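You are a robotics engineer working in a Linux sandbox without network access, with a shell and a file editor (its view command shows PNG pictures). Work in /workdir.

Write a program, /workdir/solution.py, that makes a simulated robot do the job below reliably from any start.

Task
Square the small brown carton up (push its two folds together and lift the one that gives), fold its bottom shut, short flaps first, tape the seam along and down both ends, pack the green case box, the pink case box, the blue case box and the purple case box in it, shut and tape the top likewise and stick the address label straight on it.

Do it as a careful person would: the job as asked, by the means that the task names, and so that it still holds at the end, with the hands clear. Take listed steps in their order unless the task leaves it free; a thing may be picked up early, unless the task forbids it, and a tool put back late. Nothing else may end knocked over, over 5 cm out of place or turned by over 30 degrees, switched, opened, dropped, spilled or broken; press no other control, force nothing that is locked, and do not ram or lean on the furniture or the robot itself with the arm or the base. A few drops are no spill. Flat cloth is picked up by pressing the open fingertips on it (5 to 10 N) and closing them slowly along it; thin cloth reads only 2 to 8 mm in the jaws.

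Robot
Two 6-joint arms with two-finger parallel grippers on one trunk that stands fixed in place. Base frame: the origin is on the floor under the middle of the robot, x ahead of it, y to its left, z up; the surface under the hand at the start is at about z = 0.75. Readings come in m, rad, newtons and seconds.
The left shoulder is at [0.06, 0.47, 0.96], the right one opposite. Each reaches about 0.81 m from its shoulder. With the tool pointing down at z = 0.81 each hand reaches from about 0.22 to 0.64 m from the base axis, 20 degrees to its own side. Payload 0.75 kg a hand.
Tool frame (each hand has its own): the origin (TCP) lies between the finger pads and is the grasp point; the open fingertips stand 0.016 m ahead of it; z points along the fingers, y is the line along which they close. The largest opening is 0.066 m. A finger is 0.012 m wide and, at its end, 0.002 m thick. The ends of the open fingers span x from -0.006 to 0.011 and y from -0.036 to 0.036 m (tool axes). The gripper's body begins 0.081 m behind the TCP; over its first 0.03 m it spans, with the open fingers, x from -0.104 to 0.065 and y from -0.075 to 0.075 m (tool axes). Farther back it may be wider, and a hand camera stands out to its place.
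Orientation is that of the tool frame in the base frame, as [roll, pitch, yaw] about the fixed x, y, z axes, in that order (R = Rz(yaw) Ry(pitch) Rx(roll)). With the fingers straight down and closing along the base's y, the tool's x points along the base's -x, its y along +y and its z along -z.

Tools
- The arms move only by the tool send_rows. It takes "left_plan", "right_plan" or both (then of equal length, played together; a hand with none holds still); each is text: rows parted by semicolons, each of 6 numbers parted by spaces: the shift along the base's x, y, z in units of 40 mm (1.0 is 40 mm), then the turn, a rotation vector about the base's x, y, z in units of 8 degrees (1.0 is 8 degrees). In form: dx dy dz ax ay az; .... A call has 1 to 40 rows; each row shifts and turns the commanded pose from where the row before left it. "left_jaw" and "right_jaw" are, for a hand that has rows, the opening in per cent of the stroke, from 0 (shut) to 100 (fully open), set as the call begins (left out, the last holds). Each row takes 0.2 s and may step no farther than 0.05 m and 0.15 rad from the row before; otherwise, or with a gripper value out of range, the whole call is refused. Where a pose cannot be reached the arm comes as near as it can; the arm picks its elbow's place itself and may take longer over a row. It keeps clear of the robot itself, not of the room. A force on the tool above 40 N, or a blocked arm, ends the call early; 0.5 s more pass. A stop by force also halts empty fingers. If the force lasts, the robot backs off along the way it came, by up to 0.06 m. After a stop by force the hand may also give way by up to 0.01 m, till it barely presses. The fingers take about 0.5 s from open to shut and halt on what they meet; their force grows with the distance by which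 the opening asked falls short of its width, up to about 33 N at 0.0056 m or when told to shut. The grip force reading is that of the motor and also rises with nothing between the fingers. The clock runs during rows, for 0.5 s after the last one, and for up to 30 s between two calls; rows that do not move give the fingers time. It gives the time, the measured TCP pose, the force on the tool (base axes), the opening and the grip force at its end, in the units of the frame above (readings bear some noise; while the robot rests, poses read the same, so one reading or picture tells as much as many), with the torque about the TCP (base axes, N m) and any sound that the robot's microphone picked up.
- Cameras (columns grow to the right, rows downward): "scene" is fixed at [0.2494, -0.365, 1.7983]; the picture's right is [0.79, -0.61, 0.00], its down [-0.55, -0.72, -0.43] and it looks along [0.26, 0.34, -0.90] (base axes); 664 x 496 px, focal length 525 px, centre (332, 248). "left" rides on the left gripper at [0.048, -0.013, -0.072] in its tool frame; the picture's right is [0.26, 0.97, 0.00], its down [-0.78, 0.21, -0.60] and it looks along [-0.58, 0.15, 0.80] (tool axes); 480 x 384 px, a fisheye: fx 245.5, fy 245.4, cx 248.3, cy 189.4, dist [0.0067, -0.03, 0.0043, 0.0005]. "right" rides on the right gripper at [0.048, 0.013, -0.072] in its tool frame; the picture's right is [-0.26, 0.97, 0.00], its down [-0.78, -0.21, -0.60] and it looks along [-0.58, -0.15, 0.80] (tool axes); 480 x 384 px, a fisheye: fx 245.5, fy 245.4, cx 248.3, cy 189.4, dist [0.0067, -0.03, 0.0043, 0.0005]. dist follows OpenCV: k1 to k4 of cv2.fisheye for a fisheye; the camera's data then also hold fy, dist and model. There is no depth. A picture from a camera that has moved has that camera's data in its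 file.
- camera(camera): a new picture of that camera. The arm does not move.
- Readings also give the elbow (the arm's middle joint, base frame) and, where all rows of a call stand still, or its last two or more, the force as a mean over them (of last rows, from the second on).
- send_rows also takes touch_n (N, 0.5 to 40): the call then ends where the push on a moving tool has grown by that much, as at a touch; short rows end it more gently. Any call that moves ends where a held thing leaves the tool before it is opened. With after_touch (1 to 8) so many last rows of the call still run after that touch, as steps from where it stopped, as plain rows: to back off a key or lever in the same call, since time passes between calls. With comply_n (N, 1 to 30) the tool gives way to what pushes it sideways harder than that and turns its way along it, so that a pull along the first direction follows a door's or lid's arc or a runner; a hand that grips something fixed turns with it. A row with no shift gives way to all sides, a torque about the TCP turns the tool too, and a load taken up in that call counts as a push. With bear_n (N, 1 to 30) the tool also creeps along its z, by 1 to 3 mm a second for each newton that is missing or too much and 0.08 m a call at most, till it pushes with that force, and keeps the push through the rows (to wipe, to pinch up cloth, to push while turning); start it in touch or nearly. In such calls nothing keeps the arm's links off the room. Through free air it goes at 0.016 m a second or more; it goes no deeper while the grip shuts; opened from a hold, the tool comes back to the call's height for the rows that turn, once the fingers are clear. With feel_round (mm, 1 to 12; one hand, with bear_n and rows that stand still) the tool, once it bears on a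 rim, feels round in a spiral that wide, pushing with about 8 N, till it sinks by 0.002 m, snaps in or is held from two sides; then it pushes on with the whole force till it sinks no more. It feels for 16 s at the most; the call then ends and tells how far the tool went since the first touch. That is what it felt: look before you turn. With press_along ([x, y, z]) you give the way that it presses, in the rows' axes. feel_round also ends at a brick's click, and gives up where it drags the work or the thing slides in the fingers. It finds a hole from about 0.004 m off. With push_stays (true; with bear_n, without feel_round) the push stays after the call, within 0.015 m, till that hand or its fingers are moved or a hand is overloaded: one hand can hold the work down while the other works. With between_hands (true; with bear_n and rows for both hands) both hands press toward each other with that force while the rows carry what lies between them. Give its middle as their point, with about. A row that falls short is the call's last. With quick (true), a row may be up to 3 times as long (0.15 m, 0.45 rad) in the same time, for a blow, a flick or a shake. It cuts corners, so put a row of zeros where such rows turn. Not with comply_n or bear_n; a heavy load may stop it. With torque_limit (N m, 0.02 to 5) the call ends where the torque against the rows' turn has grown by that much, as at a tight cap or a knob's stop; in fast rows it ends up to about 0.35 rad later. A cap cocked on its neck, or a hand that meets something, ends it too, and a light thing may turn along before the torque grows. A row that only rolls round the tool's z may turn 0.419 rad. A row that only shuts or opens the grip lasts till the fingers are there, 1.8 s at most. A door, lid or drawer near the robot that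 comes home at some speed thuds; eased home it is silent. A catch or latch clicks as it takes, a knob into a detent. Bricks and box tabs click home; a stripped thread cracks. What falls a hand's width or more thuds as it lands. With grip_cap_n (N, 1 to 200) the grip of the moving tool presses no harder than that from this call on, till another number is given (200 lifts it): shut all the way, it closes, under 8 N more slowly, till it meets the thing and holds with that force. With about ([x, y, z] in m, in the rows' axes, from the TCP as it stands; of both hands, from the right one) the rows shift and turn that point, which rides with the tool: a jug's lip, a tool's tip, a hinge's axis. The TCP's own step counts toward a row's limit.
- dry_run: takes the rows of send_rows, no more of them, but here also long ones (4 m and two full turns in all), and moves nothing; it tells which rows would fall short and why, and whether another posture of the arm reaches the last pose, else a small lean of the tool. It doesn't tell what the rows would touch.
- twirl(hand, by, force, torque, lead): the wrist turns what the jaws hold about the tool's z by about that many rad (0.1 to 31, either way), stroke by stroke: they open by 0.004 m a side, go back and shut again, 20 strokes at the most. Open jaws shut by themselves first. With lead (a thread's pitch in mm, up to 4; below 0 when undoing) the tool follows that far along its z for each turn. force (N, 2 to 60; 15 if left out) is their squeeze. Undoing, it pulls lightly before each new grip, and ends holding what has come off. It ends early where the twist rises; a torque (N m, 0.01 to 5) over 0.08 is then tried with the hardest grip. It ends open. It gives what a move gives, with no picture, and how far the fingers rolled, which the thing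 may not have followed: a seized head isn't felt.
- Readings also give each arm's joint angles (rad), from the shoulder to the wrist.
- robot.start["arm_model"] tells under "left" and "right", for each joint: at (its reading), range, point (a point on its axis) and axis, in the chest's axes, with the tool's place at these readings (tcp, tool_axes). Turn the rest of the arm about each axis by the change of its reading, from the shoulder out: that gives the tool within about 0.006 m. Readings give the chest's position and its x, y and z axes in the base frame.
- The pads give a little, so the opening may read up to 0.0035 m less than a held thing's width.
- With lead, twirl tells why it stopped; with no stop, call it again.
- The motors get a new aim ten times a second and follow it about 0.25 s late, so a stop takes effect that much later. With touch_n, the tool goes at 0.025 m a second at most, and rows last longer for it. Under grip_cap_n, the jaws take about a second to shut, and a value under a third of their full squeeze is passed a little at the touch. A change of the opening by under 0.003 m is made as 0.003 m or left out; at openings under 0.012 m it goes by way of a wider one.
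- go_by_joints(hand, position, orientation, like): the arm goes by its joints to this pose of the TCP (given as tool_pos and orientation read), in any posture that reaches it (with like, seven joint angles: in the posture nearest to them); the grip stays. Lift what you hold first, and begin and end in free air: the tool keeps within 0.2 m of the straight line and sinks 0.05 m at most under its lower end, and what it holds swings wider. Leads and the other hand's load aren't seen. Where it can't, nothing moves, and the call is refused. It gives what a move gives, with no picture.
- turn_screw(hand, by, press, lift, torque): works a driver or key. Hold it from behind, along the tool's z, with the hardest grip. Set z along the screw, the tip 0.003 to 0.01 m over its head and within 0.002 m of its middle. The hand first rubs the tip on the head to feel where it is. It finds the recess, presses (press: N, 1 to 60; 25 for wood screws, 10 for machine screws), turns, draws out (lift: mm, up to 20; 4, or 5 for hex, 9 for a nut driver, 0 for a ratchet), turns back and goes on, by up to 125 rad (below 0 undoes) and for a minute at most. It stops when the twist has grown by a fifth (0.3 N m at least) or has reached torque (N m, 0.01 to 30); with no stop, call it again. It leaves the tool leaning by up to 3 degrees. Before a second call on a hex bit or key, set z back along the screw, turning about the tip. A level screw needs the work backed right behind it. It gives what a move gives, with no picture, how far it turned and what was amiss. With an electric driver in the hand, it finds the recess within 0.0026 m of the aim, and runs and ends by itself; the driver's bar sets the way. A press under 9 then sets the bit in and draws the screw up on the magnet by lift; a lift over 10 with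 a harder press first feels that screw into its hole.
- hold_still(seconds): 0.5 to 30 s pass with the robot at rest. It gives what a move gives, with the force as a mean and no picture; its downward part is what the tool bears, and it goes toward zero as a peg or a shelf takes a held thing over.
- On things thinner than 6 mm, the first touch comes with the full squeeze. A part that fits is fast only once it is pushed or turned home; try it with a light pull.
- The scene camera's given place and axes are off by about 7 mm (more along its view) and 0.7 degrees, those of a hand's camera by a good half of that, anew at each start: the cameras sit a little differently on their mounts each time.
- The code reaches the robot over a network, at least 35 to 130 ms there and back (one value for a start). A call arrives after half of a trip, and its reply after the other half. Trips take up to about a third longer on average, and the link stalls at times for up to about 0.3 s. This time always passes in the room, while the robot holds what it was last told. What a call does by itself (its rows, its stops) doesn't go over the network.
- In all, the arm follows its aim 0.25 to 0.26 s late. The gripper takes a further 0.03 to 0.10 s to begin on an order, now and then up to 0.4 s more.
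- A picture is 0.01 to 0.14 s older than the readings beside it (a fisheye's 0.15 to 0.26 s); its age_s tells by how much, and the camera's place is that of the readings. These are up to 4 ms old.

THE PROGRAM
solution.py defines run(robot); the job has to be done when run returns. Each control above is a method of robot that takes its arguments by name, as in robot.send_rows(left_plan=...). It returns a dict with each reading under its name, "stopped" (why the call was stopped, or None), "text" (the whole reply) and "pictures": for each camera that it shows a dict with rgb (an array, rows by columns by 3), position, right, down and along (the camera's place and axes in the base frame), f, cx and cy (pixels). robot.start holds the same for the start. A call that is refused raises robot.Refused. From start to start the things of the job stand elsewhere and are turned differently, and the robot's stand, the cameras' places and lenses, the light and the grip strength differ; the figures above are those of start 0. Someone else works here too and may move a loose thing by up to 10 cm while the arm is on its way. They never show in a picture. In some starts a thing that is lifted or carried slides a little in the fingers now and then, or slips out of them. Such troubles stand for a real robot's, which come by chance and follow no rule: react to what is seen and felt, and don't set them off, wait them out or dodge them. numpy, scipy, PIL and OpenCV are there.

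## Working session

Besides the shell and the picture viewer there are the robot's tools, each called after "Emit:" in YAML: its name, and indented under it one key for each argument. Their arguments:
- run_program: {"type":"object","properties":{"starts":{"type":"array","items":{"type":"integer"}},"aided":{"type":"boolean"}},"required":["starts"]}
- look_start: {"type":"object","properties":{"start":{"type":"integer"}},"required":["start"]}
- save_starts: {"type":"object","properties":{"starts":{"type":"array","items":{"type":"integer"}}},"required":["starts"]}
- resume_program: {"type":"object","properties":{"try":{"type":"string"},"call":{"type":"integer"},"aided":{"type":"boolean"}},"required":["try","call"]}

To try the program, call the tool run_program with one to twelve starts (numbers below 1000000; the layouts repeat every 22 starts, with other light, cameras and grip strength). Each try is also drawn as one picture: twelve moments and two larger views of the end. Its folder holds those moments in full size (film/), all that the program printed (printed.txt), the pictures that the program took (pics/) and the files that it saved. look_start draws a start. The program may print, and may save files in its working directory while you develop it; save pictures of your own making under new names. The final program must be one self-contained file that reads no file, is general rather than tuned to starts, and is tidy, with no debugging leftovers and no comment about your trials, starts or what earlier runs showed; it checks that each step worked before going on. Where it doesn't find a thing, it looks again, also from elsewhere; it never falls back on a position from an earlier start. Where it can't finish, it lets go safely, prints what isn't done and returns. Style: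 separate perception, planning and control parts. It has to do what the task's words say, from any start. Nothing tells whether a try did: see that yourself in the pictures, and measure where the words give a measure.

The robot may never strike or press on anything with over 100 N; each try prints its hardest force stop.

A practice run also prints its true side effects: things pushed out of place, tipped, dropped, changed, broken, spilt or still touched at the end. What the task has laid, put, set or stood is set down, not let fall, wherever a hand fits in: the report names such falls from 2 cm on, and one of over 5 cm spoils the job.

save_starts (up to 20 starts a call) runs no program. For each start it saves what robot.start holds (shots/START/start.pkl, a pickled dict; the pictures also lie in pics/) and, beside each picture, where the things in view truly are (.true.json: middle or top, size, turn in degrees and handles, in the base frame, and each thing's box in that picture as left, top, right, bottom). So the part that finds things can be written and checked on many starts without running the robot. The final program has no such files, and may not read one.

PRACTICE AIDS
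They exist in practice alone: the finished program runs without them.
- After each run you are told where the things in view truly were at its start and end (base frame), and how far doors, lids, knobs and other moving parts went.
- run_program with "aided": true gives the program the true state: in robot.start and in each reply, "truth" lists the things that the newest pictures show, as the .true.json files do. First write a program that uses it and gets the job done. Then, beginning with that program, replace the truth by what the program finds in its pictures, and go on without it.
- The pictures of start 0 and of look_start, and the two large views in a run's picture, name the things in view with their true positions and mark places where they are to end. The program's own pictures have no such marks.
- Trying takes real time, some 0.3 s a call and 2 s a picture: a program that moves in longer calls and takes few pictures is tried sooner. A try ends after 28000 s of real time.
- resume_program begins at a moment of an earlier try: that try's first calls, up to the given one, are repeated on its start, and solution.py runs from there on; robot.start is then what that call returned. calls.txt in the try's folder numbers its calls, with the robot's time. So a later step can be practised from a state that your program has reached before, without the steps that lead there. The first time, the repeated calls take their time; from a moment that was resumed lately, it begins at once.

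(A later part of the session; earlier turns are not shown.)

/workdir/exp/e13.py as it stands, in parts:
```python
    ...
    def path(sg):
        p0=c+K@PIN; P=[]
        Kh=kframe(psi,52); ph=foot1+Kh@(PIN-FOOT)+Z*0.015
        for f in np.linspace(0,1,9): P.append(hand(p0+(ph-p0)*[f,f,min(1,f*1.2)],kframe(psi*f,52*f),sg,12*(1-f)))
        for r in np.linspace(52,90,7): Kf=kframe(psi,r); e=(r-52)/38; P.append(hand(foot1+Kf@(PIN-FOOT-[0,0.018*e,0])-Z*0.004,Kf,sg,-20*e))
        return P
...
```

```bash
cd /workdir && cat tools/dev.py; ls tools; ls -t /tmp/*.py tools/*.py | head -20; sed -n 1,200p final/f_looking.py
```

```text
# ---------------- development hooks ----------------
import pickle as _pk, os as _os, glob as _gl, traceback as _tb, time as _tm, io as _io
np.set_printoptions(precision=3,suppress=True,linewidth=200)
_print=print
def print(*a,**k):
    t=' '.join(map(str,a))
    if DEV.get('mock'): return _print(t)
    open('log.txt','a').write(t+'\n')
    if DEV.get('loud') or t.startswith(('FAILED','Trouble','Not done','END')): _print(t[:260])
class _Proxy:
    def __init__(s,r,n): s.r=r; s.n=n; s.start=r.start; s.Refused=r.Refused; s.truth={}; s.fresh=[]; s.last=r.start; s.pics=0
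    def __getattr__(s,k):
        f=getattr(s.r,k)
        def call(**a):
            s.n+=1; r=f(**a)
            if 'time_s' in r: s.last=r
            if r.get('truth') is not None and k=='camera':
                t=r['truth']; s.fresh=t['things'] if isinstance(t,dict) else t; s.truth.update({x['name']:x for x in s.fresh})
            if r.get('stopped'): print('  #%d STOP %s'%(s.n,str(r['stopped'])[:90]))
            if r.get('heard') and DEV.get('heard',1): print('  #%d heard %s'%(s.n,r['heard']))
            return r
        return call
class _P(_pk.Pickler):
    def persistent_id(s,o):
        if isinstance(o,_Proxy): return 'robot'
        if isinstance(o,View): return 'none'
        if isinstance(o,type) and globals().get(o.__name__) is o: return 'class '+o.__name__
class _U(_pk.Unpickler):
    def persistent_load(s,k): return s.robot if k=='robot' else None if k=='none' else globals()[k[6:]]
def true_carton(fresh):
    T={t['name'][19:]:t for t in fresh if 'carton' in t['name']}; A=[];B=[]
    for n,t in T.items():
        if n.endswith('flap') and 'pivot' in t:
            s,e=n.split()[:2]; e=1 if e=='top' else -1
            A.append({'front':(0,-.085,.0505*e),'back':(0,.085,.0505*e),'left':(.12,0,.047*e),'right':(-.12,0,.047*e)}[s]); B.append(t['pivot'])
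    th=[T[k]['now'] for k in ('left wall','right wall') if k in T]+[180-T[k]['now'] for k in ('back wall',) if k in T]
    fl=lambda e:' '.join('%.0f'%T[k]['now'] if k in T else '?' for k in ['%s %s flap'%(s,e) for s in ('left','front','right','back')])
    o='th %s bot %s top %s'%(th[:1],fl('bottom'),fl('top'))
    if len(A)>2 and th:
        A=np.array(A); A[:,0]-=A[:,1]*cos(th[0]); A[:,1]*=sin(th[0]); B=np.array(B); R=Rotation.align_vectors(B-B.mean(0),A-A.mean(0))[0].as_matrix(); c=B.mean(0)-R@A.mean(0)
        o='%s yaw %.1f t %s '%(np.round(c*1e3).astype(int),math.degrees(math.atan2(-R[0,0],R[1,0])),np.round(R[:,2],2))+o
    elif '' in T: o='front %s yaw %s tilt %s '%(T['']['centre'],T['']['yaw']+90,T['']['tilt'])+(o if th else '')
    return o
def report(job,tag='',shoot=True,things=True):
    p=job.body.robot; w=job.world
    if DEV.get('mock'): return
    if shoot: p.camera(camera='scene')
    if 'carton' in w:
        c=Carton(w['carton']); print('   %s est %s yaw %.1f roll %.0f sh %.1f up %s'%(tag,np.round(c.middle*1e3).astype(int),c.yaw,c.roll,c.shear,np.round(c.upper).astype(int)))
    if p.fresh:
        print('   %s tru %s'%(tag,true_carton(p.fresh)))
        T={t['name']:t for t in p.fresh}; o=[]
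        for n in COLOURS:
            t=T.get(n+' case box')
            if t and n in w: e=w[n][:3]-t['centre']; o.append('%s %.0f %.0f %.0f'%(n[:2],*e[:2]*1e3,wrap(w[n][3]-t['yaw'],180)))
        if things and o: print('   box err',' | '.join(o))
def where(job,tag=''):
    b=job.body; o='   #%d %s'%(b.robot.n,tag); I=lambda v:' '.join('%d'%round(x) for x in v)
    for h,a in b.arms.items():
        if np.abs(a.goal-PARKED[h]).max()>0.01: o+=' |%s tip %s e(%s) F(%s) g%.1f'%(h[0].upper(),I(tip_of(a.pose)*1e3),I((tip_of(a.pose)-tip_of(a.wanted))*1e3),I(b.robot.last[h+'_contact_force']),a.gap*1e3)
    print(o)
def _wrap_moves(job):
    if not DEV.get('trace'): return
    for fn in ('move','settle'):
        def make(f,fn):
            def g(self,*a,**k):
                import sys; fr=sys._getframe(1)
                try: return f(self,*a,**k)
                finally:
                    if job.tracing and fr.f_code.co_name not in ('travel','look_from'):
                        where(job,'%s:%d%s'%(fr.f_code.co_name,fr.f_lineno,fn[0]*(fn!='move')))
                        if DEV.get('truths') and fn=='move' and not DEV.get('mock'):
                            self.robot.camera(camera=DEV['truths'] if DEV['truths']!=1 else 'scene'); t=true_carton(self.robot.fresh)
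                            if t!=getattr(job,'_t',''): print('        ',t)
                            job._t=t
            return g
        setattr(Body,fn,make(getattr(Body,fn),fn))
def _wrap_looks(job):
    f=Scout.look
    def g(self,camera,sought=None):
        v=f(self,camera,sought)
        if DEV.get('looks') or any(x is False and (camera=='scene' or n in (sought,'carton')) for n,x in v.items()): print('   #%d look %s'%(self.body.robot.n,camera),' '.join(n[:3]+{True:'+',False:'!',None:'?'}[x] for n,x in v.items() if DEV.get('looks') or x is False))
        if DEV.get('keep',1) and self.view is not None:
            _pk.dump(({**self.world.__dict__,'rim':None},self.view.given,self.view.fix,camera,{h:a.reading for h,a in self.body.arms.items()}),open('look%03d.pkl'%self.body.robot.n,'wb'))
            img=np.ascontiguousarray(self.view.rgb[...,::-1]); sh=Shape.joined([self.world.shape(n) for n in self.world.things]); e=Edges(self.view,sh,self.view.fix)
            if len(e.panel):
                for p in self.view.project(e.points(sh)): cv2.circle(img,tuple(np.round(p*8).astype(int)),6,(0,0,255),-1,cv2.LINE_AA,3)
            cv2.imwrite('look%03d.jpg'%self.body.robot.n,img)
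        return v
    Scout.look=g
def upgrade(job):
    w=job.world; job.boxes.packed=set(getattr(job.boxes,'packed',())); job.boxes.slots=job.boxes.slots[len(job.boxes.slots)+len(job.boxes.packed)-4:]
    if w.wall==NEAREST_WALL: w.wall=(w['gun'] if 'gun' in w else job.taping.gun_place)[1]-WALL_BEYOND_GUN
    for c in COLOURS:
        if c in w and len(w.things[c][0])==6: w.things[c]=(np.r_[w.things[c][0],.054],w.things[c][1])
    job.taping.taped=set(getattr(job.taping,'taped',())); job.taping.sealed=set(getattr(job.taping,'sealed',()))
    job.labelling.__dict__.setdefault('laid',getattr(job.labelling,'stuck',False))
    l=job.body.arms['right'].load
    if l is not None and l.name=='gun': l.shape=GUN; l.rest=Taping._raised(job.taping.gripped_at)
class _End(BaseException): pass
def run(robot):
    proxy=_Proxy(robot,0); job=Job(proxy)
    if DEV.get('resume'):
        u=_U(open(DEV['resume'],'rb')); u.robot=proxy; proxy.n,name,state=u.load()
        for k,v in state.items():
            if k not in ('attempt','tracing'):
                if k in job.__dict__ and hasattr(v,'__dict__'): v.__dict__.update({a:b for a,b in job.__dict__[k].__dict__.items() if a not in v.__dict__})
                job.__dict__[k]=v
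        upgrade(job)
        if DEV.get('fresh',1): job.tries.clear()
    job.tracing=False; _wrap_moves(job); _wrap_looks(job); plain=Job.attempt; seen=collections.Counter()
    if 'dev_setup' in globals(): dev_setup(job)
    def attempt(self,name,step):
        if name in ('box down','park'): return plain(self,name,step)
        key=name.replace(' ','_'); job.tracing=any(k==key or k==name.split()[-1]==name.replace('top ','').replace('bottom ','') for k in DEV.get('trace') or ()); t0=_tm.process_time()
        if 'dev_'+key in globals(): step=lambda:globals()['dev_'+key](job)
        def told():
            try: step()
            except Exception as e:
                tb=_tb.extract_tb(e.__traceback__); at=' < '.join('%s:%d'%(f.name,f.lineno) for f in tb[:0:-1][:4])
                if not isinstance(e,(Trouble,proxy.Refused)) or DEV.get('mock'): print('FAILED',name,'#%d'%proxy.n,repr(e),at); raise _End
                print('   at #%d'%proxy.n,at); where(job); job.tracing=False; report(job,things=0); job.troubles=getattr(job,'troubles',0)+1
                if job.troubles>DEV.get('troubles',5): print('FAILED',name,'#%d'%proxy.n,repr(e)); raise _End
                raise
        plain(self,name,told); seen[key]+=1; tag=key+str(seen[key])*(seen[key]>1)
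        if not DEV.get('mock'):
            job.tracing=False
            if not job.upset: report(job,things=DEV.get('boxes',0))
            _P(open('ck_%s.pkl'%tag,'wb')).dump((proxy.n,name,{k:v for k,v in job.__dict__.items() if k!='troubles'}))
            print('== %s #%d t%.0f'%(tag,proxy.n,proxy.last['time_s']))
        if DEV.get('until') in (tag,key.split('_')[-1]*(not key.startswith('slide'))): raise _End
    Job.attempt=attempt
    try: job.work(); DEV.get('mock') or print('END #%d t%.0f skew %s'%(proxy.n,proxy.last['time_s'],job.labelling.skew and round(job.labelling.skew,1)))
    except _End: pass
    return job

_tape_on=tape_on
def tape_on(view,carton,face):
    r=_tape_on(view,carton,face); DEV.get('mock') or print('   tape',view.camera,face,None if r is None else round(float(r),3)); return r
_check_load=Skill.check_load
def _cl(self,hand,*a,**k):
    l=self.arms[hand].load; p=l and l.pose; r=_check_load(self,hand,*a,**k)
    if l and (l.name=='label' or DEV.get('loads')): print('   held',l.name,a[:1],r,np.round((inverse(l.pose)[0]-inverse(p)[0])*1e3),np.round(np.degrees(rotvec(p[1].T@l.pose[1])),1))
    return r
Skill.check_load=_cl
_box_inside=box_inside
def box_inside(view,carton,colour):
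    r=_box_inside(view,carton,colour); print('   inside',colour,r); return r
_recognise=World.recognise
def _rec(self,views,states,spread):
    k,c=_recognise(self,views,states,spread)
    if k: print('   recognised',k,len(views),np.round(c[k].numbers[:10],2))
    return k,c
World.recognise=_rec
C.py
F.py
T.py
calfit.py
calmodel.py
ck.py
crop.py
dev.py
ed.py
ends.py
fin.py
geo.py
hyp.py
jfit.py
jfit2.py
jfit3.py
lg.sh
lk.py
margin.py
mock.py
mock2.py
mock_hooks.py
pc.py
pics.py
pp.py
rdata.py
restfit.py
rips.py
sheet.py
sum.sh
sweep.py
t_cal.py
t_dims.py
t_dims2.py
t_find.py
t_verify.py
tab.py
walls.py
wrap.py
/tmp/z.py
/tmp/final_155.py
/tmp/x137.py
/tmp/a.py
tools/ck.py
/tmp/final_152.py
/tmp/ts.py
/tmp/final_141.py
/tmp/p108.py
/tmp/p107.py
/tmp/final_131.py
/tmp/sq3.py
/tmp/sq2.py
/tmp/sq.py
/tmp/r3.py
/tmp/r2.py
/tmp/r1.py
tools/rdata.py
tools/mock_hooks.py
/tmp/aim.py
# ======================================================================================
# Looking about
# ======================================================================================

PARKED = {'left': np.array([-0.05, -0.6, 1.8, 0, 1.7, 0]), 'right': np.array([-0.15, -0.6, 1.8, 0, 1.7, 0])}
# Views over the table: x and y of the spot looked at, then the camera's distance, bearing, elevation and roll.
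ROUND = {'left': [(0.46, 0.22, 0.40, 150, 70, 0), (0.60, 0.10, 0.42, 160, 48, 25), (0.42, -0.04, 0.40, 95, 48, -30),
                  (0.42, 0.14, 0.36, 70, 66, -35), (0.46, 0.06, 0.38, 175, 58, 45)],
         'right': [(0.50, -0.48, 0.42, 180, 68, 0), (0.60, -0.16, 0.42, 200, 48, -25), (0.42, -0.04, 0.40, 265, 48, 30),
                   (0.44, -0.24, 0.36, 290, 66, 35), (0.48, -0.40, 0.38, 160, 58, -45)]}
OVER_THE_SIDE = (0.44, 0.52, 0.36, 180, 72, 0)
LYING_DOUBT = np.array([0.004, 0.004, 0, 3, 0, 0])


class Scout:
    """Takes the pictures that keep the estimate up to date. `lying` names the things that lie on the table."""

    def __init__(self, body):
        self.body, self.world, self.lying, self.view = body, body.world, set(BUILD), None
        self.surveyed = False

    def look(self, camera, sought=None):
        """Takes in a picture, looks in it for things that aren't where they were, and gives the verdicts."""
        self.view = self.body.view(camera)
        verdict = self.world.learn(self.view)
        lost = [name for name in sorted(self.lying)
                if name not in self.world or (verdict[name] is False and (camera == 'scene' or name == sought))]
        trusted = camera == 'scene' or self.surveyed or any(verdict.values())
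        if trusted and sum(self.world.find(self.view, name) for name in lost):
            verdict = self.world.learn(self.view)
        if verdict.get('gun') and not self.surveyed:
            self.world.wall = self.world['gun'][1] - WALL_BEYOND_GUN
        return verdict

    def park(self, *hands):
        for arm in (self.body.arms[hand] for hand in hands):
            rest = PARKED[arm.hand] if arm.load is None else arm.load.rest
            if rest is not None and np.abs(arm.goal - rest).max() > 0.01:
                self.body.travel(arm.hand, rest)

    def look_from(self, hand, x, y, distance, bearing, elevation, roll, height=TABLE, sought=None):
        def make(more, steeper):
            return [looking(hand, np.array([x, y, height]), distance + more, bearing, elevation + steeper, roll)]

        options = [(10 * more + 0.02 * abs(steeper), more, steeper)
                   for more in (0, 0.04, 0.09) for steeper in (0, -10, 10)]
        try:
            self.body.approach(hand, make, options, WIDE, least=0.03)
        except NoRoom:
            return {}
        self.body.move(rest=0.4, jaws={hand: WIDE})
        return self.look(hand, sought)

    def survey(self):
        """Finds all things, and learns from them how the cameras and the joints are off."""
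        self.park(*HANDS)
        self.look('scene')
        for _ in range(2):
            for hand in HANDS:
                for spot in ROUND[hand]:
                    self.look_from(hand, *spot)
                self.park(hand)
            self.look('scene')
            missing = [name for name in BUILD if name not in self.world]
            if not missing and max(self.world.unsure(hand) for hand in HANDS) < 1.0:
                break
        if missing:
            raise Trouble('not found: ' + ', '.join(missing))
        self.surveyed = True

    def sees(self, name, doubt, *cameras):
        """Doubts a thing's numbers anew and tells whether any of the cameras finds it there."""
        self.world.expect(name, self.world[name], doubt)
        return any([self.look(camera, name).get(name) for camera in cameras])

    def locate(self, name, doubt=LYING_DOUBT):
        """Makes sure where a thing is: from above, then with free hands out of the way, then with their cameras."""
        if self.sees(name, doubt, 'scene'):
            return
        self.park(*HANDS)
        if self.sees(name, 2.5 * np.array(doubt), 'scene'):
            return
        self.search(name)

    def search(self, name):
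        """Looks all over the table for a thing: from above, and then with the free hands' cameras."""
        if name != 'carton':
            self.world.forget(name)
            if self.look('scene').get(name):
                return
        for hand in [hand for hand in HANDS if self.body.arms[hand].load is None]:
            spots = [OVER_THE_SIDE] * (hand == 'left' and name in COLOURS) + ROUND[hand]
            seen = any(self.look_from(hand, *spot, sought=name).get(name) for spot in spots)
            self.park(hand)
            if seen and self.look('scene').get(name) is not False:
                return
        raise Trouble(f'not found: {name}')

    def _from_sides(self):
        """Has each free hand look at the carton from its own side. Gives the views."""
        views = []
        for hand in [hand for hand in HANDS if self.body.arms[hand].load is None]:
            x, y, height = Carton(self.world['carton']).middle
            if self.look_from(hand, x, y, 0.34, 118 * SIDE[hand], 38, 0, height + 0.03):
                views.append(self.view)
        return views

    def examine(self, doubt):
        """Finds the carton from above, and then looks at it from the sides. Gives the views."""
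        self.locate('carton', np.maximum(doubt, carton_doubt(place=0.025, yaw=6)))
        return [self.view] + self._from_sides()

    def rule_out_mishap(self, expected, views=None):
        """Makes sure that those views, or else one from above, show the carton in about the expected state."""
        views, spread = (views, 0.01) if views else ([self.body.view('scene')], 0.015)
        best, fitted = self.world.recognise(views, expected.after_mishap(), spread)
        if np.abs(fitted[best].numbers - expected.numbers).max() > (14 if best else 25):
            raise Trouble('the carton has not come out as it should')

    def verify(self, expected, doubt):
        """Takes the hands off the carton and makes sure from above that it is in the expected state, and where."""
        self.world.expect('carton', expected.numbers, doubt)
        self.park(*HANDS)
        self.rule_out_mishap(expected)
        self.locate('carton', doubt)

    def take_stock(self):
        """After trouble: finds out where the carton is and in what state."""
        self.park(*HANDS)
        world, doubt = self.world, carton_doubt(place=0.008, yaw=3)
        last, views = Carton(world['carton']), [self.body.view('scene')]
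        states = last.after_mishap()
        for at in patches(views[0], 'card', last.middle[2], 0.20, 1):
            if norm(at - last.middle) > 0.06:
                states += [state.but(place=at[:2]) for state in states]
        best, fitted = world.recognise(views, states, 0.04)
        world.expect('carton', fitted[best].numbers, doubt)
        states = [state.but(place=found.middle[:2], yaw=found.yaw) for state, found in zip(states, fitted)]
        best, fitted = world.recognise(views + self._from_sides(), states, 0.01)
        world.expect('carton', fitted[best].numbers, doubt)
        self.park(*HANDS)
        self.look('scene')
```

```bash
cd /workdir && cat > /tmp/z2.py <<'E'
import sys,glob,os,cv2,numpy as np
d='/workdir/runs/155_start151'
cam=[int(l.split()[0]) for l in open(d+'/calls.txt') if l.split()[0].isdigit() and 'camera' in l]
pics=sorted([f for f in glob.glob(d+'/pics/*.png') if not os.path.basename(f).startswith('000')],key=lambda f:int(os.path.basename(f).split('_')[0]))
cam=cam[-len(pics):]
want=list(map(int,sys.argv[1:])); ims=[]
for c,f in zip(cam,pics):
    if c in want:
        im=cv2.rotate(cv2.imread(f),cv2.ROTATE_180)[130:384,90:400]; im=cv2.resize(im,None,fx=2,fy=2,interpolation=cv2.INTER_CUBIC); im=np.clip(im*1.5,0,255).astype(np.uint8); cv2.putText(im,str(c),(4,16),0,.6,(0,0,255),2); ims.append(im)
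ims+=[ims[0]*0]*(-len(ims)%3)
cv2.imwrite('/workdir/view/a.png',np.vstack([np.hstack(ims[i:i+3]) for i in range(0,len(ims),3)]))
E
python3 /tmp/z2.py 675 697 704 701 1197 1221; grep -n "class Carton" -A110 final/c_things.py
```

```text
20:class Carton:
21-    """The carton, from x, y, lift, yaw, roll, shear and the angles of its four upper and four lower flaps.
22-
23-    At roll 0 it stands on an end, its long way along the yawed y axis. At roll -90 it lies on a long wall with
24-    the 'upper' flaps toward the robot. Shear is 0 when it is square and -88 when it is flat. A flap is at 0 in
25-    line with its wall and at 90 when shut. The lowest point is `lift` above the table."""
26-
27-    def __init__(self, numbers):
28-        self.numbers = np.array(numbers, float)
29-        x, y, lift, self.yaw, self.roll, self.shear = self.numbers[:6]
30-        self.upper, self.lower = self.numbers[6:10], self.numbers[10:]
31-        self.along, self.near, self.up = (rz(self.yaw) @ ry(self.roll) @ np.column_stack([Y, -X, Z])).T
32-        side, end = self.along, self.near * cos(self.shear) - self.along * sin(self.shear)
33-        end_out = self.along * cos(self.shear) + self.near * sin(self.shear)
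34-        walls = np.array([side * HALF_LENGTH, end * HALF_WIDTH, -side * HALF_LENGTH, -end * HALF_WIDTH])
35-        out, halves = np.array([end_out, self.near, -end_out, -self.near]), np.roll(walls, -1, 0)
36-        rims = np.array([[SHORT_RIM], [LONG_RIM]] * 2) * self.up
37-        panels = [np.stack([walls - halves - rims + out * CARD / 2, 2 * halves, 2 * rims], 1)]
38-        halves = halves * (1 - 0.003 / np.linalg.norm(halves, axis=1, keepdims=True))
39-        for way, angles in ((1, self.upper), (-1, self.lower)):
40-            c, s = np.cos(np.radians(angles))[:, None], np.sin(np.radians(angles))[:, None]
41-            corner = walls - halves + way * rims + (out * c + way * self.up * s) * CARD / 2
42-            panels.append(np.stack([corner, 2 * halves, FLAP * (way * self.up * c - out * s)], 1))
43-        shape = Shape(np.concatenate(panels), ['card'] * 12, [CARD] * 12)
44-        heights = shape.panels[:, :, 2]
45-        lowest = (heights[:, 0] + np.minimum(heights[:, 1:], 0).sum(1) - np.abs(shape.normals[:, 2]) * CARD / 2).min()
46-        self.middle = np.array([x, y, TABLE + lift - lowest])
47-        self.shape = shape.placed(self.middle, np.eye(3))
48-        self.hinges, self.out = self.middle + walls + rims, out
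49-
50-    @property
51-    def is_flat(self):
52-        return self.shear < -80
53-
54-    def at(self, along, near, up):
55-        return self.middle + self.along * along + self.near * near + self.up * up
56-
57-    def on_flap(self, flap, angle, radius, gap=0.0):
58-        """The point over the middle of an upper flap's outer face, were it at that angle, and the face's normal."""
59-        normal = self.out[flap] * cos(angle) + self.up * sin(angle)
60-        outward = self.up * cos(angle) - self.out[flap] * sin(angle)
61-        return self.hinges[flap] + radius * outward + (CARD + gap) * normal, normal
62-
63-    def but(self, **changes):
64-        """The same carton with some of its numbers changed."""
65-        numbers = self.numbers.copy()
66-        for name, value in changes.items():
67-            numbers[CARTON_NUMBERS[name]] = value
68-        return Carton(numbers)
69-
70-    def turned_over(self):
71-        return self.but(roll=0, shear=-self.shear, upper=self.lower[[0, 3, 2, 1]], lower=self.upper[[0, 3, 2, 1]])
72-
73-    def after_mishap(self):
74-        """This state, and the others in which a step that went wrong may have left it."""
75-        states = [self]
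76-        if self.numbers[6:].max() < 20:
77-            states += [self.but(roll=-90, shear=shear) for shear in (-88, -70, -50, -25, 0)]
78-            states.append(self.but(roll=0, shear=0))
79-        for shut in (self, self.turned_over()):
80-            if shut.upper.min() > 85 and shut.lower.max() < 20:
81-                states += [shut.but(roll=roll) for roll in (0, -90, 90)] + [shut.turned_over()]
82-        if not self.roll:
83-            states += [self.but(upper=(short, near, short, far)) for short, near, far in FOLDS]
84-        return states
85-
86-
87-def carton_doubt(**doubts):
88-    doubt = np.zeros(14)
89-    for name, value in doubts.items():
90-        doubt[CARTON_NUMBERS[name]] = value
91-    return doubt
92-
93-
94-def carton_shape(numbers):
95-    return Carton(numbers).shape
96-
97-
98-def rigid_pose(numbers):
99-    """The pose of a rigid thing, from x, y, z, yaw, pitch and roll."""
100-    return np.array(numbers[:3]), rz(numbers[3]) @ ry(numbers[4]) @ rx(numbers[5])
101-
102-
103-def box_size(width):
104-    """A box's frame has x along its length; its seventh number is its width, which tells what side it lies on."""
105-    return np.array([BOX[0], width, BOX[1] + BOX[2] - width])
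106-
107-
108-def box_shape(colour, numbers):
109-    return Shape.block((0, 0, 0), box_size(numbers[6]), colour).placed(*rigid_pose(numbers))
110-
111-
112-def resting_box(x, y, yaw, width, pitch=0):
113-    """The numbers of a box on the table; at pitch 90 it stands on end."""
114-    return np.array([x, y, TABLE + box_size(width)[0 if pitch else 2] / 2, yaw, pitch, 0, width])
115-
116-
117-# The tape gun's frame has its origin in the roller; the handle lies along -x, and the tape runs under -y.
118-GUN_ROLL = np.array([-0.105, 0.0595, 0.0])
119-GUN_HANDLE = np.array([-0.230, 0.034, 0.0])
120-GUN_HEIGHT = TABLE + 0.029
121-GUN_BODY = [Shape.drum(GUN_ROLL, 0.054, 0.048, 'tape', 18), Shape.drum(GUN_ROLL, 0.038, 0.050, 'red'),
122-            Shape.block(GUN_HANDLE, (0.127, 0.019, 0.029), 'red')]
123-GUN_PLATE = Shape([([-0.186, 0.018, -0.027], 0.111 * X, 0.059 * Y),
124-                   ([-0.186, 0.016, -0.027], [0.19, -0.02, 0], [0.002, 0.019, 0]),
125-                   ([-0.075, 0.077, -0.027], [0.04, -0.036, 0], [-0.036, -0.04, 0])], [''] * 3, [0] * 3)
126-GUN = Shape.joined([*GUN_BODY, Shape.drum((0, 0, 0), 0.0115, 0.052, 'dark', 8)])
127-OVERTURNED_GUN = Shape.joined([*GUN_BODY, GUN_PLATE])
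128-LABEL_SHAPE = Shape([([*-LABEL / 2, 0], LABEL[0] * X, LABEL[1] * Y)], ['white'], [0])
129-FEEDER = Shape.joined([Shape.block((0.0045, 0, 0.0368), (0.107, 0.118, 0.0736), 'slate'),
130-                       LABEL_SHAPE.placed(LABEL_ON_FEEDER, np.eye(3))])
```

View /workdir/view/a.png

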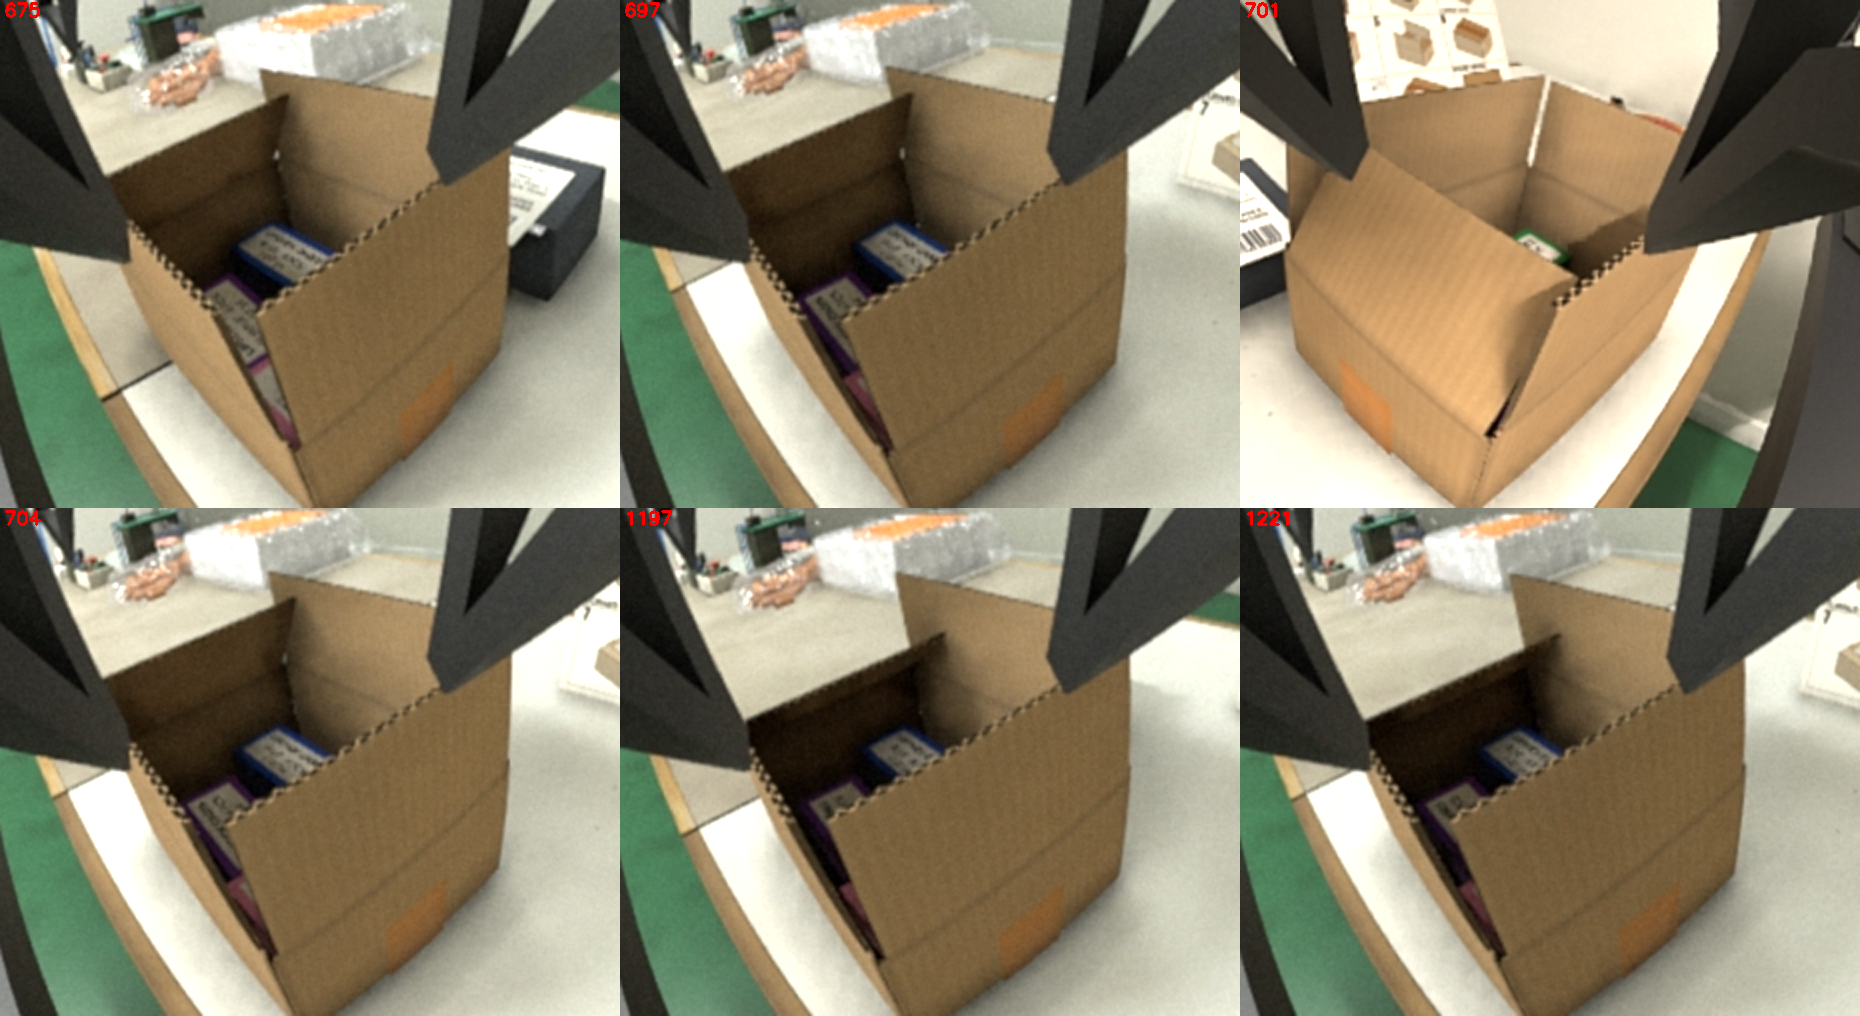

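```bash
cd /workdir && cat tools/ck.py; echo ------; cat /tmp/x137.py; echo ------; cat tools/F.py; echo -----; grep -n "FOLDS\|STANDING_DOUBT\|CARTON_NUMBERS" final/*.py | head -30; grep -n "def recognise" -A42 final/c_things.py; sed -n 1,19p final/c_things.py
```

```text
exec(open('/workdir/tools/F.py').read())
class _U(pickle.Unpickler):
    def persistent_load(s,k): return None if k in('robot','none') else globals()[k[6:]]
    def find_class(s,m,n): return globals()[n] if n in globals() and not m.startswith(('numpy','collections','builtins','functools','copyreg')) else super().find_class(m,n)
def ck(run,tag):
    return _U(open('/workdir/runs/%s/ck_%s.pkl'%(run,tag),'rb')).load()[2]
------

def dev_setup(job):
    u=_U(open('/workdir/runs/141_start115/ck_bottom_tape.pkl','rb')); u.robot=None; S=u.load()[2]
    if job.scout.surveyed: return
    w=job.world; job.body.robot.n=341
    w.expect('carton',S['world']['carton'],carton_doubt(place=.01,yaw=3)); w.fallen.add('gun')
    for c,v in dict(green=(.404,.56,14),pink=(.403,.439,-5),blue=(.545,.441,176),purple=(.545,.561,-155)).items(): w.expect(c,resting_box(*v,BOX[1]),[.003,.003,0,2,0,0])
    job.taping.gun_place,job.taping.gripped_at=S['taping'].gun_place,S['taping'].gripped_at; job.taping.taped={'bottom'}
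    globals()['WALL_BEYOND_GUN']=.11
    def dev_survey(job): job.scout.survey(); job.world.wall=-.66; print('gun',job.world['gun'])
    globals()['dev_survey']=dev_survey
------
import sys,json,pickle,glob,os,time
sys.path.insert(0,'/workdir/tools')
for f in sorted(glob.glob('/workdir/final/[a-y]_*.py')): exec(compile(open(f).read(),f,'exec'))
from PIL import Image
from sheet import sheet
np.set_printoptions(precision=4,suppress=True,linewidth=170)
def loadpic(path):
    d=json.load(open(path[:-4]+'.json')); d['rgb']=np.asarray(Image.open(path).convert('RGB')); return d
def truth(s):
    T={}
    for k in (s%22,s%22+22,s):
      for c in ['scene','left','right']:
        f=f'/workdir/shots/{k}/pics/000_{c}.true.json'
        if os.path.exists(f):
          for t in json.load(open(f))['things']: T[t['name']]=t
    return T
def true_numbers(T):
    o={}; t=T['small brown carton inside']; c=np.array(t['top'])+rz(t['yaw']+90)@[0.045,-0.085,0]; o['carton']=np.array([c[0],c[1],0,t['yaw']+90,-90,-88]+[0]*8)
    for c in COLOURS:
        t=T.get(c+' case box')
        if t: o[c]=np.array([*t['centre'],t['yaw'],0,0,.054])
    t=T.get('address label')
    if t: o['feeder']=np.array([*(np.array(t['centre'])+rz(t['yaw']+90)@[.026,0,0])[:2],TABLE,t['yaw']+90,0,0])
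    t=T.get('red tape gun')
    if t: o['gun']=np.array([*(np.array(t['centre'])+rz(t['yaw'])@[.1415,-.0505,0]),t['yaw'],0,0])
    return o
def overlay(view,shape,fix=None,scale=2,img=None,sp=0.006):
    fix=view.fix if fix is None else fix
    if img is None: img=cv2.resize(view.rgb,None,fx=scale,fy=scale,interpolation=cv2.INTER_CUBIC)
    e=Edges(view,shape,fix,sp); uv=(view.project(e.points(shape),fix)+0.5)*scale-0.5
    for p,o in zip(uv,e.outline): cv2.circle(img,tuple(np.round(p*8).astype(int)),9,(255,0,0) if o else (0,255,255),-1,cv2.LINE_AA,3)
    return img
def whole(w): return Shape.joined([w.shape(n) for n in w.things])
def errs(w,N):
    return ' '.join('%s(%s)'%(n[:3],'-' if n not in w else '?' if n not in N else '%.0f %.0f %.1f'%(*(w[n]-N[n])[:2]*1e3,wrap(w[n][3]-N[n][3],180 if n in COLOURS else 360))) for n in BUILD)
def lookat(run,n):
    d=glob.glob('/workdir/runs/%s*'%run)[0]; W,given,fix,cam,rd=pickle.load(open('%s/look%03d.pkl'%(d,n),'rb')); w=World(); w.__dict__=W
    best=None
    for f in glob.glob(d+'/pics/*%s.json'%cam):
        k=int(os.path.basename(f)[:3]); 
        im=cv2.imread(f[:-5]+'.png'); e=np.abs(im[::4,::4].astype(int)-cv2.imread('%s/look%03d.jpg'%(d,n))[::4,::4]).mean()
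        if best is None or e<best[0]: best=(e,f)
    return w,w.view(cam,loadpic(best[1][:-5]+'.png'),rd.get(cam)),rd
-----
final/c_things.py:9:CARTON_NUMBERS = {'place': [0, 1], 'lift': 2, 'yaw': 3, 'roll': 4, 'shear': 5, 'upper': [6, 7, 8, 9],
final/c_things.py:12:FOLDS = ((0, 0, 0), (40, 0, 0), (78, 0, 0), (87, 20, 0), (87, 45, 0), (87, 54, 25), (88, 54, 54), (90, 90, 90))
final/c_things.py:67:            numbers[CARTON_NUMBERS[name]] = value
final/c_things.py:83:            states += [self.but(upper=(short, near, short, far)) for short, near, far in FOLDS]
final/c_things.py:90:        doubt[CARTON_NUMBERS[name]] = value
final/g_boxes.py:346:        self.scout.locate('carton', STANDING_DOUBT * carton_doubt(place=1, yaw=1))
final/h_erecting.py:16:STANDING_DOUBT = carton_doubt(place=0.012, yaw=4, shear=3, upper=2, lower=2)
final/h_erecting.py:166:        self.scout.verify(goal, STANDING_DOUBT)
final/i_folding.py:25:        self.scout.examine(STANDING_DOUBT / 2)
385:    def recognise(self, views, states, spread):
386-        """Fits each state of the carton to the views, letting its place be off by about `spread`. Gives the best
387-        one's index, and all of them as they were fitted. The first state is taken to be the likeliest."""
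388-        merits, fitted = np.r_[HEAD_START, np.zeros(len(states) - 1)], []
389-        for k, state in enumerate(states):
390-            trial, lying = copy.deepcopy(self), bool(state.roll)
391-            trial.expect('carton', state.numbers,
392-                         carton_doubt(place=spread, yaw=400 * spread, shear=3 + 5 * lying, upper=8 * (not lying)))
393-            for view in views:
394-                fit, link, before = trial._fit(view, ['carton'], start={'carton': trial._slid(view, 'carton')})
395-                trial._take(fit, link, before)
396-                merits[k] += fit.merit - (mislit(view, Carton(trial['carton'])) if view.camera == 'scene' else 0)
397-            fitted.append(Carton(trial['carton']))
398-        return merits.argmax(), fitted
399-
400-    def find(self, view, name):
401-        """Looks all over a view for a thing that lies on the table. Tells whether it was found."""
402-        if name == 'carton':
403-            last = Carton(self[name] if name in self else FLAT_CARTON)
404-            doubt = np.maximum(carton_doubt(place=0.04, yaw=14), self.doubt(name) if name in self else 0)
405-            guesses = [last.but(place=at[:2], yaw=last.yaw + swing).numbers for swing in (0, -50, 50)
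406-                       for at in patches(view, 'card', last.middle[2], 0.20, 1)]
407-        elif name == 'gun':
408-            doubt = [0.007, 0.007, 0, 10, 0, 0]
409-            guesses = [[*(at - rz(yaw) @ GUN_ROLL)[:2], GUN_HEIGHT, yaw, 0, 0] for yaw in range(0, 360, 20)
410-                       for at in patches(view, 'tape', TABLE + 0.05, 0.08, 1, 'red')]
411-            if name in self.fallen:
412-                doubt[:2] = 0.014, 0.014
413-                guesses += [[*(at - rz(yaw) @ rx(180) @ GUN_HANDLE)[:2], GUN_HEIGHT, yaw, 0, 180]
414-                            for at in patches(view, 'red', TABLE + 0.035, 0.06, 1) for yaw in range(0, 360, 20)]
415-        elif name == 'feeder':
416-            doubt = [0.018, 0.018, 0, 10, 0, 0]
417-            guesses = [[*at[:2], TABLE, yaw, 0, 0] for at in patches(view, 'slate', TABLE + 0.07, 0.10, 5, 'white')
418-                       for yaw in (-20, 20)]
419-        else:
420-            doubt = [0.016, 0.016, 0, 40, 0, 0]
421-            guesses = [resting_box(*at[:2], 0, BOX[1]) for at in patches(view, name, TABLE + 0.035, 0.06, 3, 'white')]
422-            if name in self.fallen:
423-                doubt[2] = 0.005
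424-                guesses += [resting_box(*at[:2], *side) for side in ((0, BOX[1], 0), (0, BOX[2], 0), (180, BOX[1], 90))
425-                            for at in patches(view, name, resting_box(0, 0, *side)[2], 0.06, 2)]
426-        numbers = self.best_guess(view, name, guesses, doubt)
427-        if numbers is not None:
# ---- The things of the job; the numbers of each begin with x, y, height and yaw ----------

CARD = 0.0035
HALF_LENGTH, HALF_WIDTH = 0.120, 0.085
LONG_RIM, SHORT_RIM = 0.0505, 0.047
FLAP = 0.085
TOP, END = LONG_RIM + CARD, HALF_LENGTH + CARD
LEFT, NEAR, RIGHT, FAR = range(4)
CARTON_NUMBERS = {'place': [0, 1], 'lift': 2, 'yaw': 3, 'roll': 4, 'shear': 5, 'upper': [6, 7, 8, 9],
                  'short': [6, 8], 'long': [7, 9], 'lower': [10, 11, 12, 13]}
FLAT_CARTON = [0, 0, 0, 0, -90, -88] + [0] * 8
FOLDS = ((0, 0, 0), (40, 0, 0), (78, 0, 0), (87, 20, 0), (87, 45, 0), (87, 54, 25), (88, 54, 54), (90, 90, 90))
BOX = np.array([0.100, 0.054, 0.038])
COLOURS = ('green', 'pink', 'blue', 'purple')
LABEL = np.array([0.114, 0.076])
LABEL_ON_FEEDER = np.array([-0.026, 0.0, 0.0752])
PINCH_DEPTH = 0.013
```

```bash
cd /workdir && grep -n "def pack" -B2 -A75 final/g_boxes.py; grep -n "class Skill" -A40 final/g_boxes.py
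```

```text
333-        return grips
334-
335:    def pack(self, colour):
336-        """Sets a box into the next corner of the open carton. A flap that leans in is pushed aside if it must be."""
337-        body, arm, slot, width = self.body, self.arms['left'], self.slots[0], self.world[colour][6]
338-        grips = self._grips_into(slot, width, self.carton) or self._grips_into(slot, width, self.carton.but(upper=0))
339-        if not grips:
340-            raise NoRoom('the left hand finds no way into the carton')
341-        try:
342-            if not self.pick('left', colour, grips):
343-                return
344-        except NoRoom:
345-            return self.awkward.add(colour)
346-        self.scout.locate('carton', STANDING_DOUBT * carton_doubt(place=1, yaw=1))
347-        room = Room('left', arm.balls(width + 0.002), [self.carton.but(upper=0).shape], self.world.wall)
348-        lowering = functools.partial(self._into_slot, slot, width, arm.load.pose)
349-        (half,), q, _ = choose(room, lowering, HALF_TURNS, arm.goal, -0.003, 0.008)
350-        body.travel('left', q)
351-        self.check_load('left')
352-        self.confirm()
353-        poses = self._into_slot(slot, width, arm.load.pose, half)
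354-        try:
355-            self._lower_inside(poses)
356-            self._check_grip('left')
357-            body.move(jaws={'left': width + 0.010}, rest=0.8)
358-            arm.load = None
359-            self.packed.add(colour)
360-            self.slots.remove(slot)
361-        finally:
362-            body.move(0.05, left=[pose for pose in poses[::-1] if pose[0][2] > arm.pose[0][2]] or poses[0])
363-
364-    def _lower_inside(self, poses):
365-        """Where a fallen box may lie in the way, the hand feels its way down and stops on it."""
366-        body, arm = self.body, self.arms['left']
367-        body.move(left=poses[:2])
368-        body.settle('left')
369-        floor = shifted(poses[-1], -Z * (GAP_UNDER_BOX + 0.001))
370-        if self.tidy:
371-            body.move(0.04, left=poses[2:])
372-            body.settle('left', within=0.003, tries=1)
373-            body.move(0.02, left=floor)
374-        else:
375-            body.move(0.04, left=poses[2])
376-            for share in np.linspace(0.1, 1, 10):
377-                if arm.lag[2] < 0.006:
378-                    body.move(0.02, left=between(poses[2], floor, share))
379-
380-    def look_inside(self):
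381-        """A box that has slipped from the fingers into the open carton counts as packed, in the nearest corner."""
382-        carton, lost = self.carton, self.world.fallen & set(COLOURS) - self.packed
383-        if not lost or carton.roll or carton.lower.min() < 45:
384-            return
385-        for bearing in (90, 150):
386-            self.scout.look_from('left', *carton.middle[:2], 0.34, bearing, 80, 0, TABLE + BOX[2])
387-            for colour in lost - self.packed:
388-                spot = box_inside(self.scout.view, carton, colour)
389-                if spot is not None:
390-                    self.world.forget(colour)
391-                    self.scout.lying.discard(colour)
392-                    self.packed.add(colour)
393-                    self.slots.remove(max(self.slots, key=lambda slot: spot @ slot))
394-                    self.tidy = False
395-        self.scout.park('left')
396-
29:class Skill:
30-    """What the steps have in common."""
31-
32-    def __init__(self, body, scout):
33-        self.body, self.scout, self.world, self.arms = body, scout, body.world, body.arms
34-
35-    @property
36-    def carton(self):
37-        return Carton(self.world['carton'])
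38-
39-    @property
40-    def doubt(self):
41-        """How far the standing carton's numbers may be off."""
42-        upper = self.carton.upper
43-        return carton_doubt(place=0.008, yaw=3, shear=4 if upper.max() < 45 else 1.5, upper=2 * (upper.min() < 85))
44-
45-    def refine(self, doubt, *cameras):
46-        """With the hands near it: makes sure that the carton is still there, and takes up its place more closely."""
47-        before = self.carton
48-        if not self.scout.sees('carton', doubt, *cameras) or norm(self.carton.middle - before.middle) > 0.014:
49-            raise Trouble('the carton is not where it was')
50-
51-    def confirm(self):
52-        """Makes sure, as far as the arms let it be seen from above, that the carton has not been moved."""
53-        trial = copy.deepcopy(self.world)
54-        trial.expect('carton', trial['carton'], carton_doubt(place=0.006, yaw=2))
55-        seen = trial.learn(self.body.view('scene'))['carton']
56-        if seen is False or norm(trial['carton'][:2] - self.carton.middle[:2]) > 0.009:
57-            raise Trouble('the carton is not where it was')
58-
59-    def still_there(self, name, before, *cameras, leave=None):
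60-        """Tells whether a thing that a hand is about to take still lies as it did. If not, it is found anew;
61-        before that, `leave` names a hand and the pose to which it draws back."""
62-        seen = self.scout.sees(name, LYING_DOUBT, *cameras)
63-        now = self.world[name]
64-        if seen and norm(now[:2] - before[:2]) < 0.015 and abs(wrap(now[3] - before[3])) < 7:
65-            return True
66-        if leave:
67-            self.body.move(**dict([leave]))
68-        if not seen:
69-            self.scout.locate(name)
```

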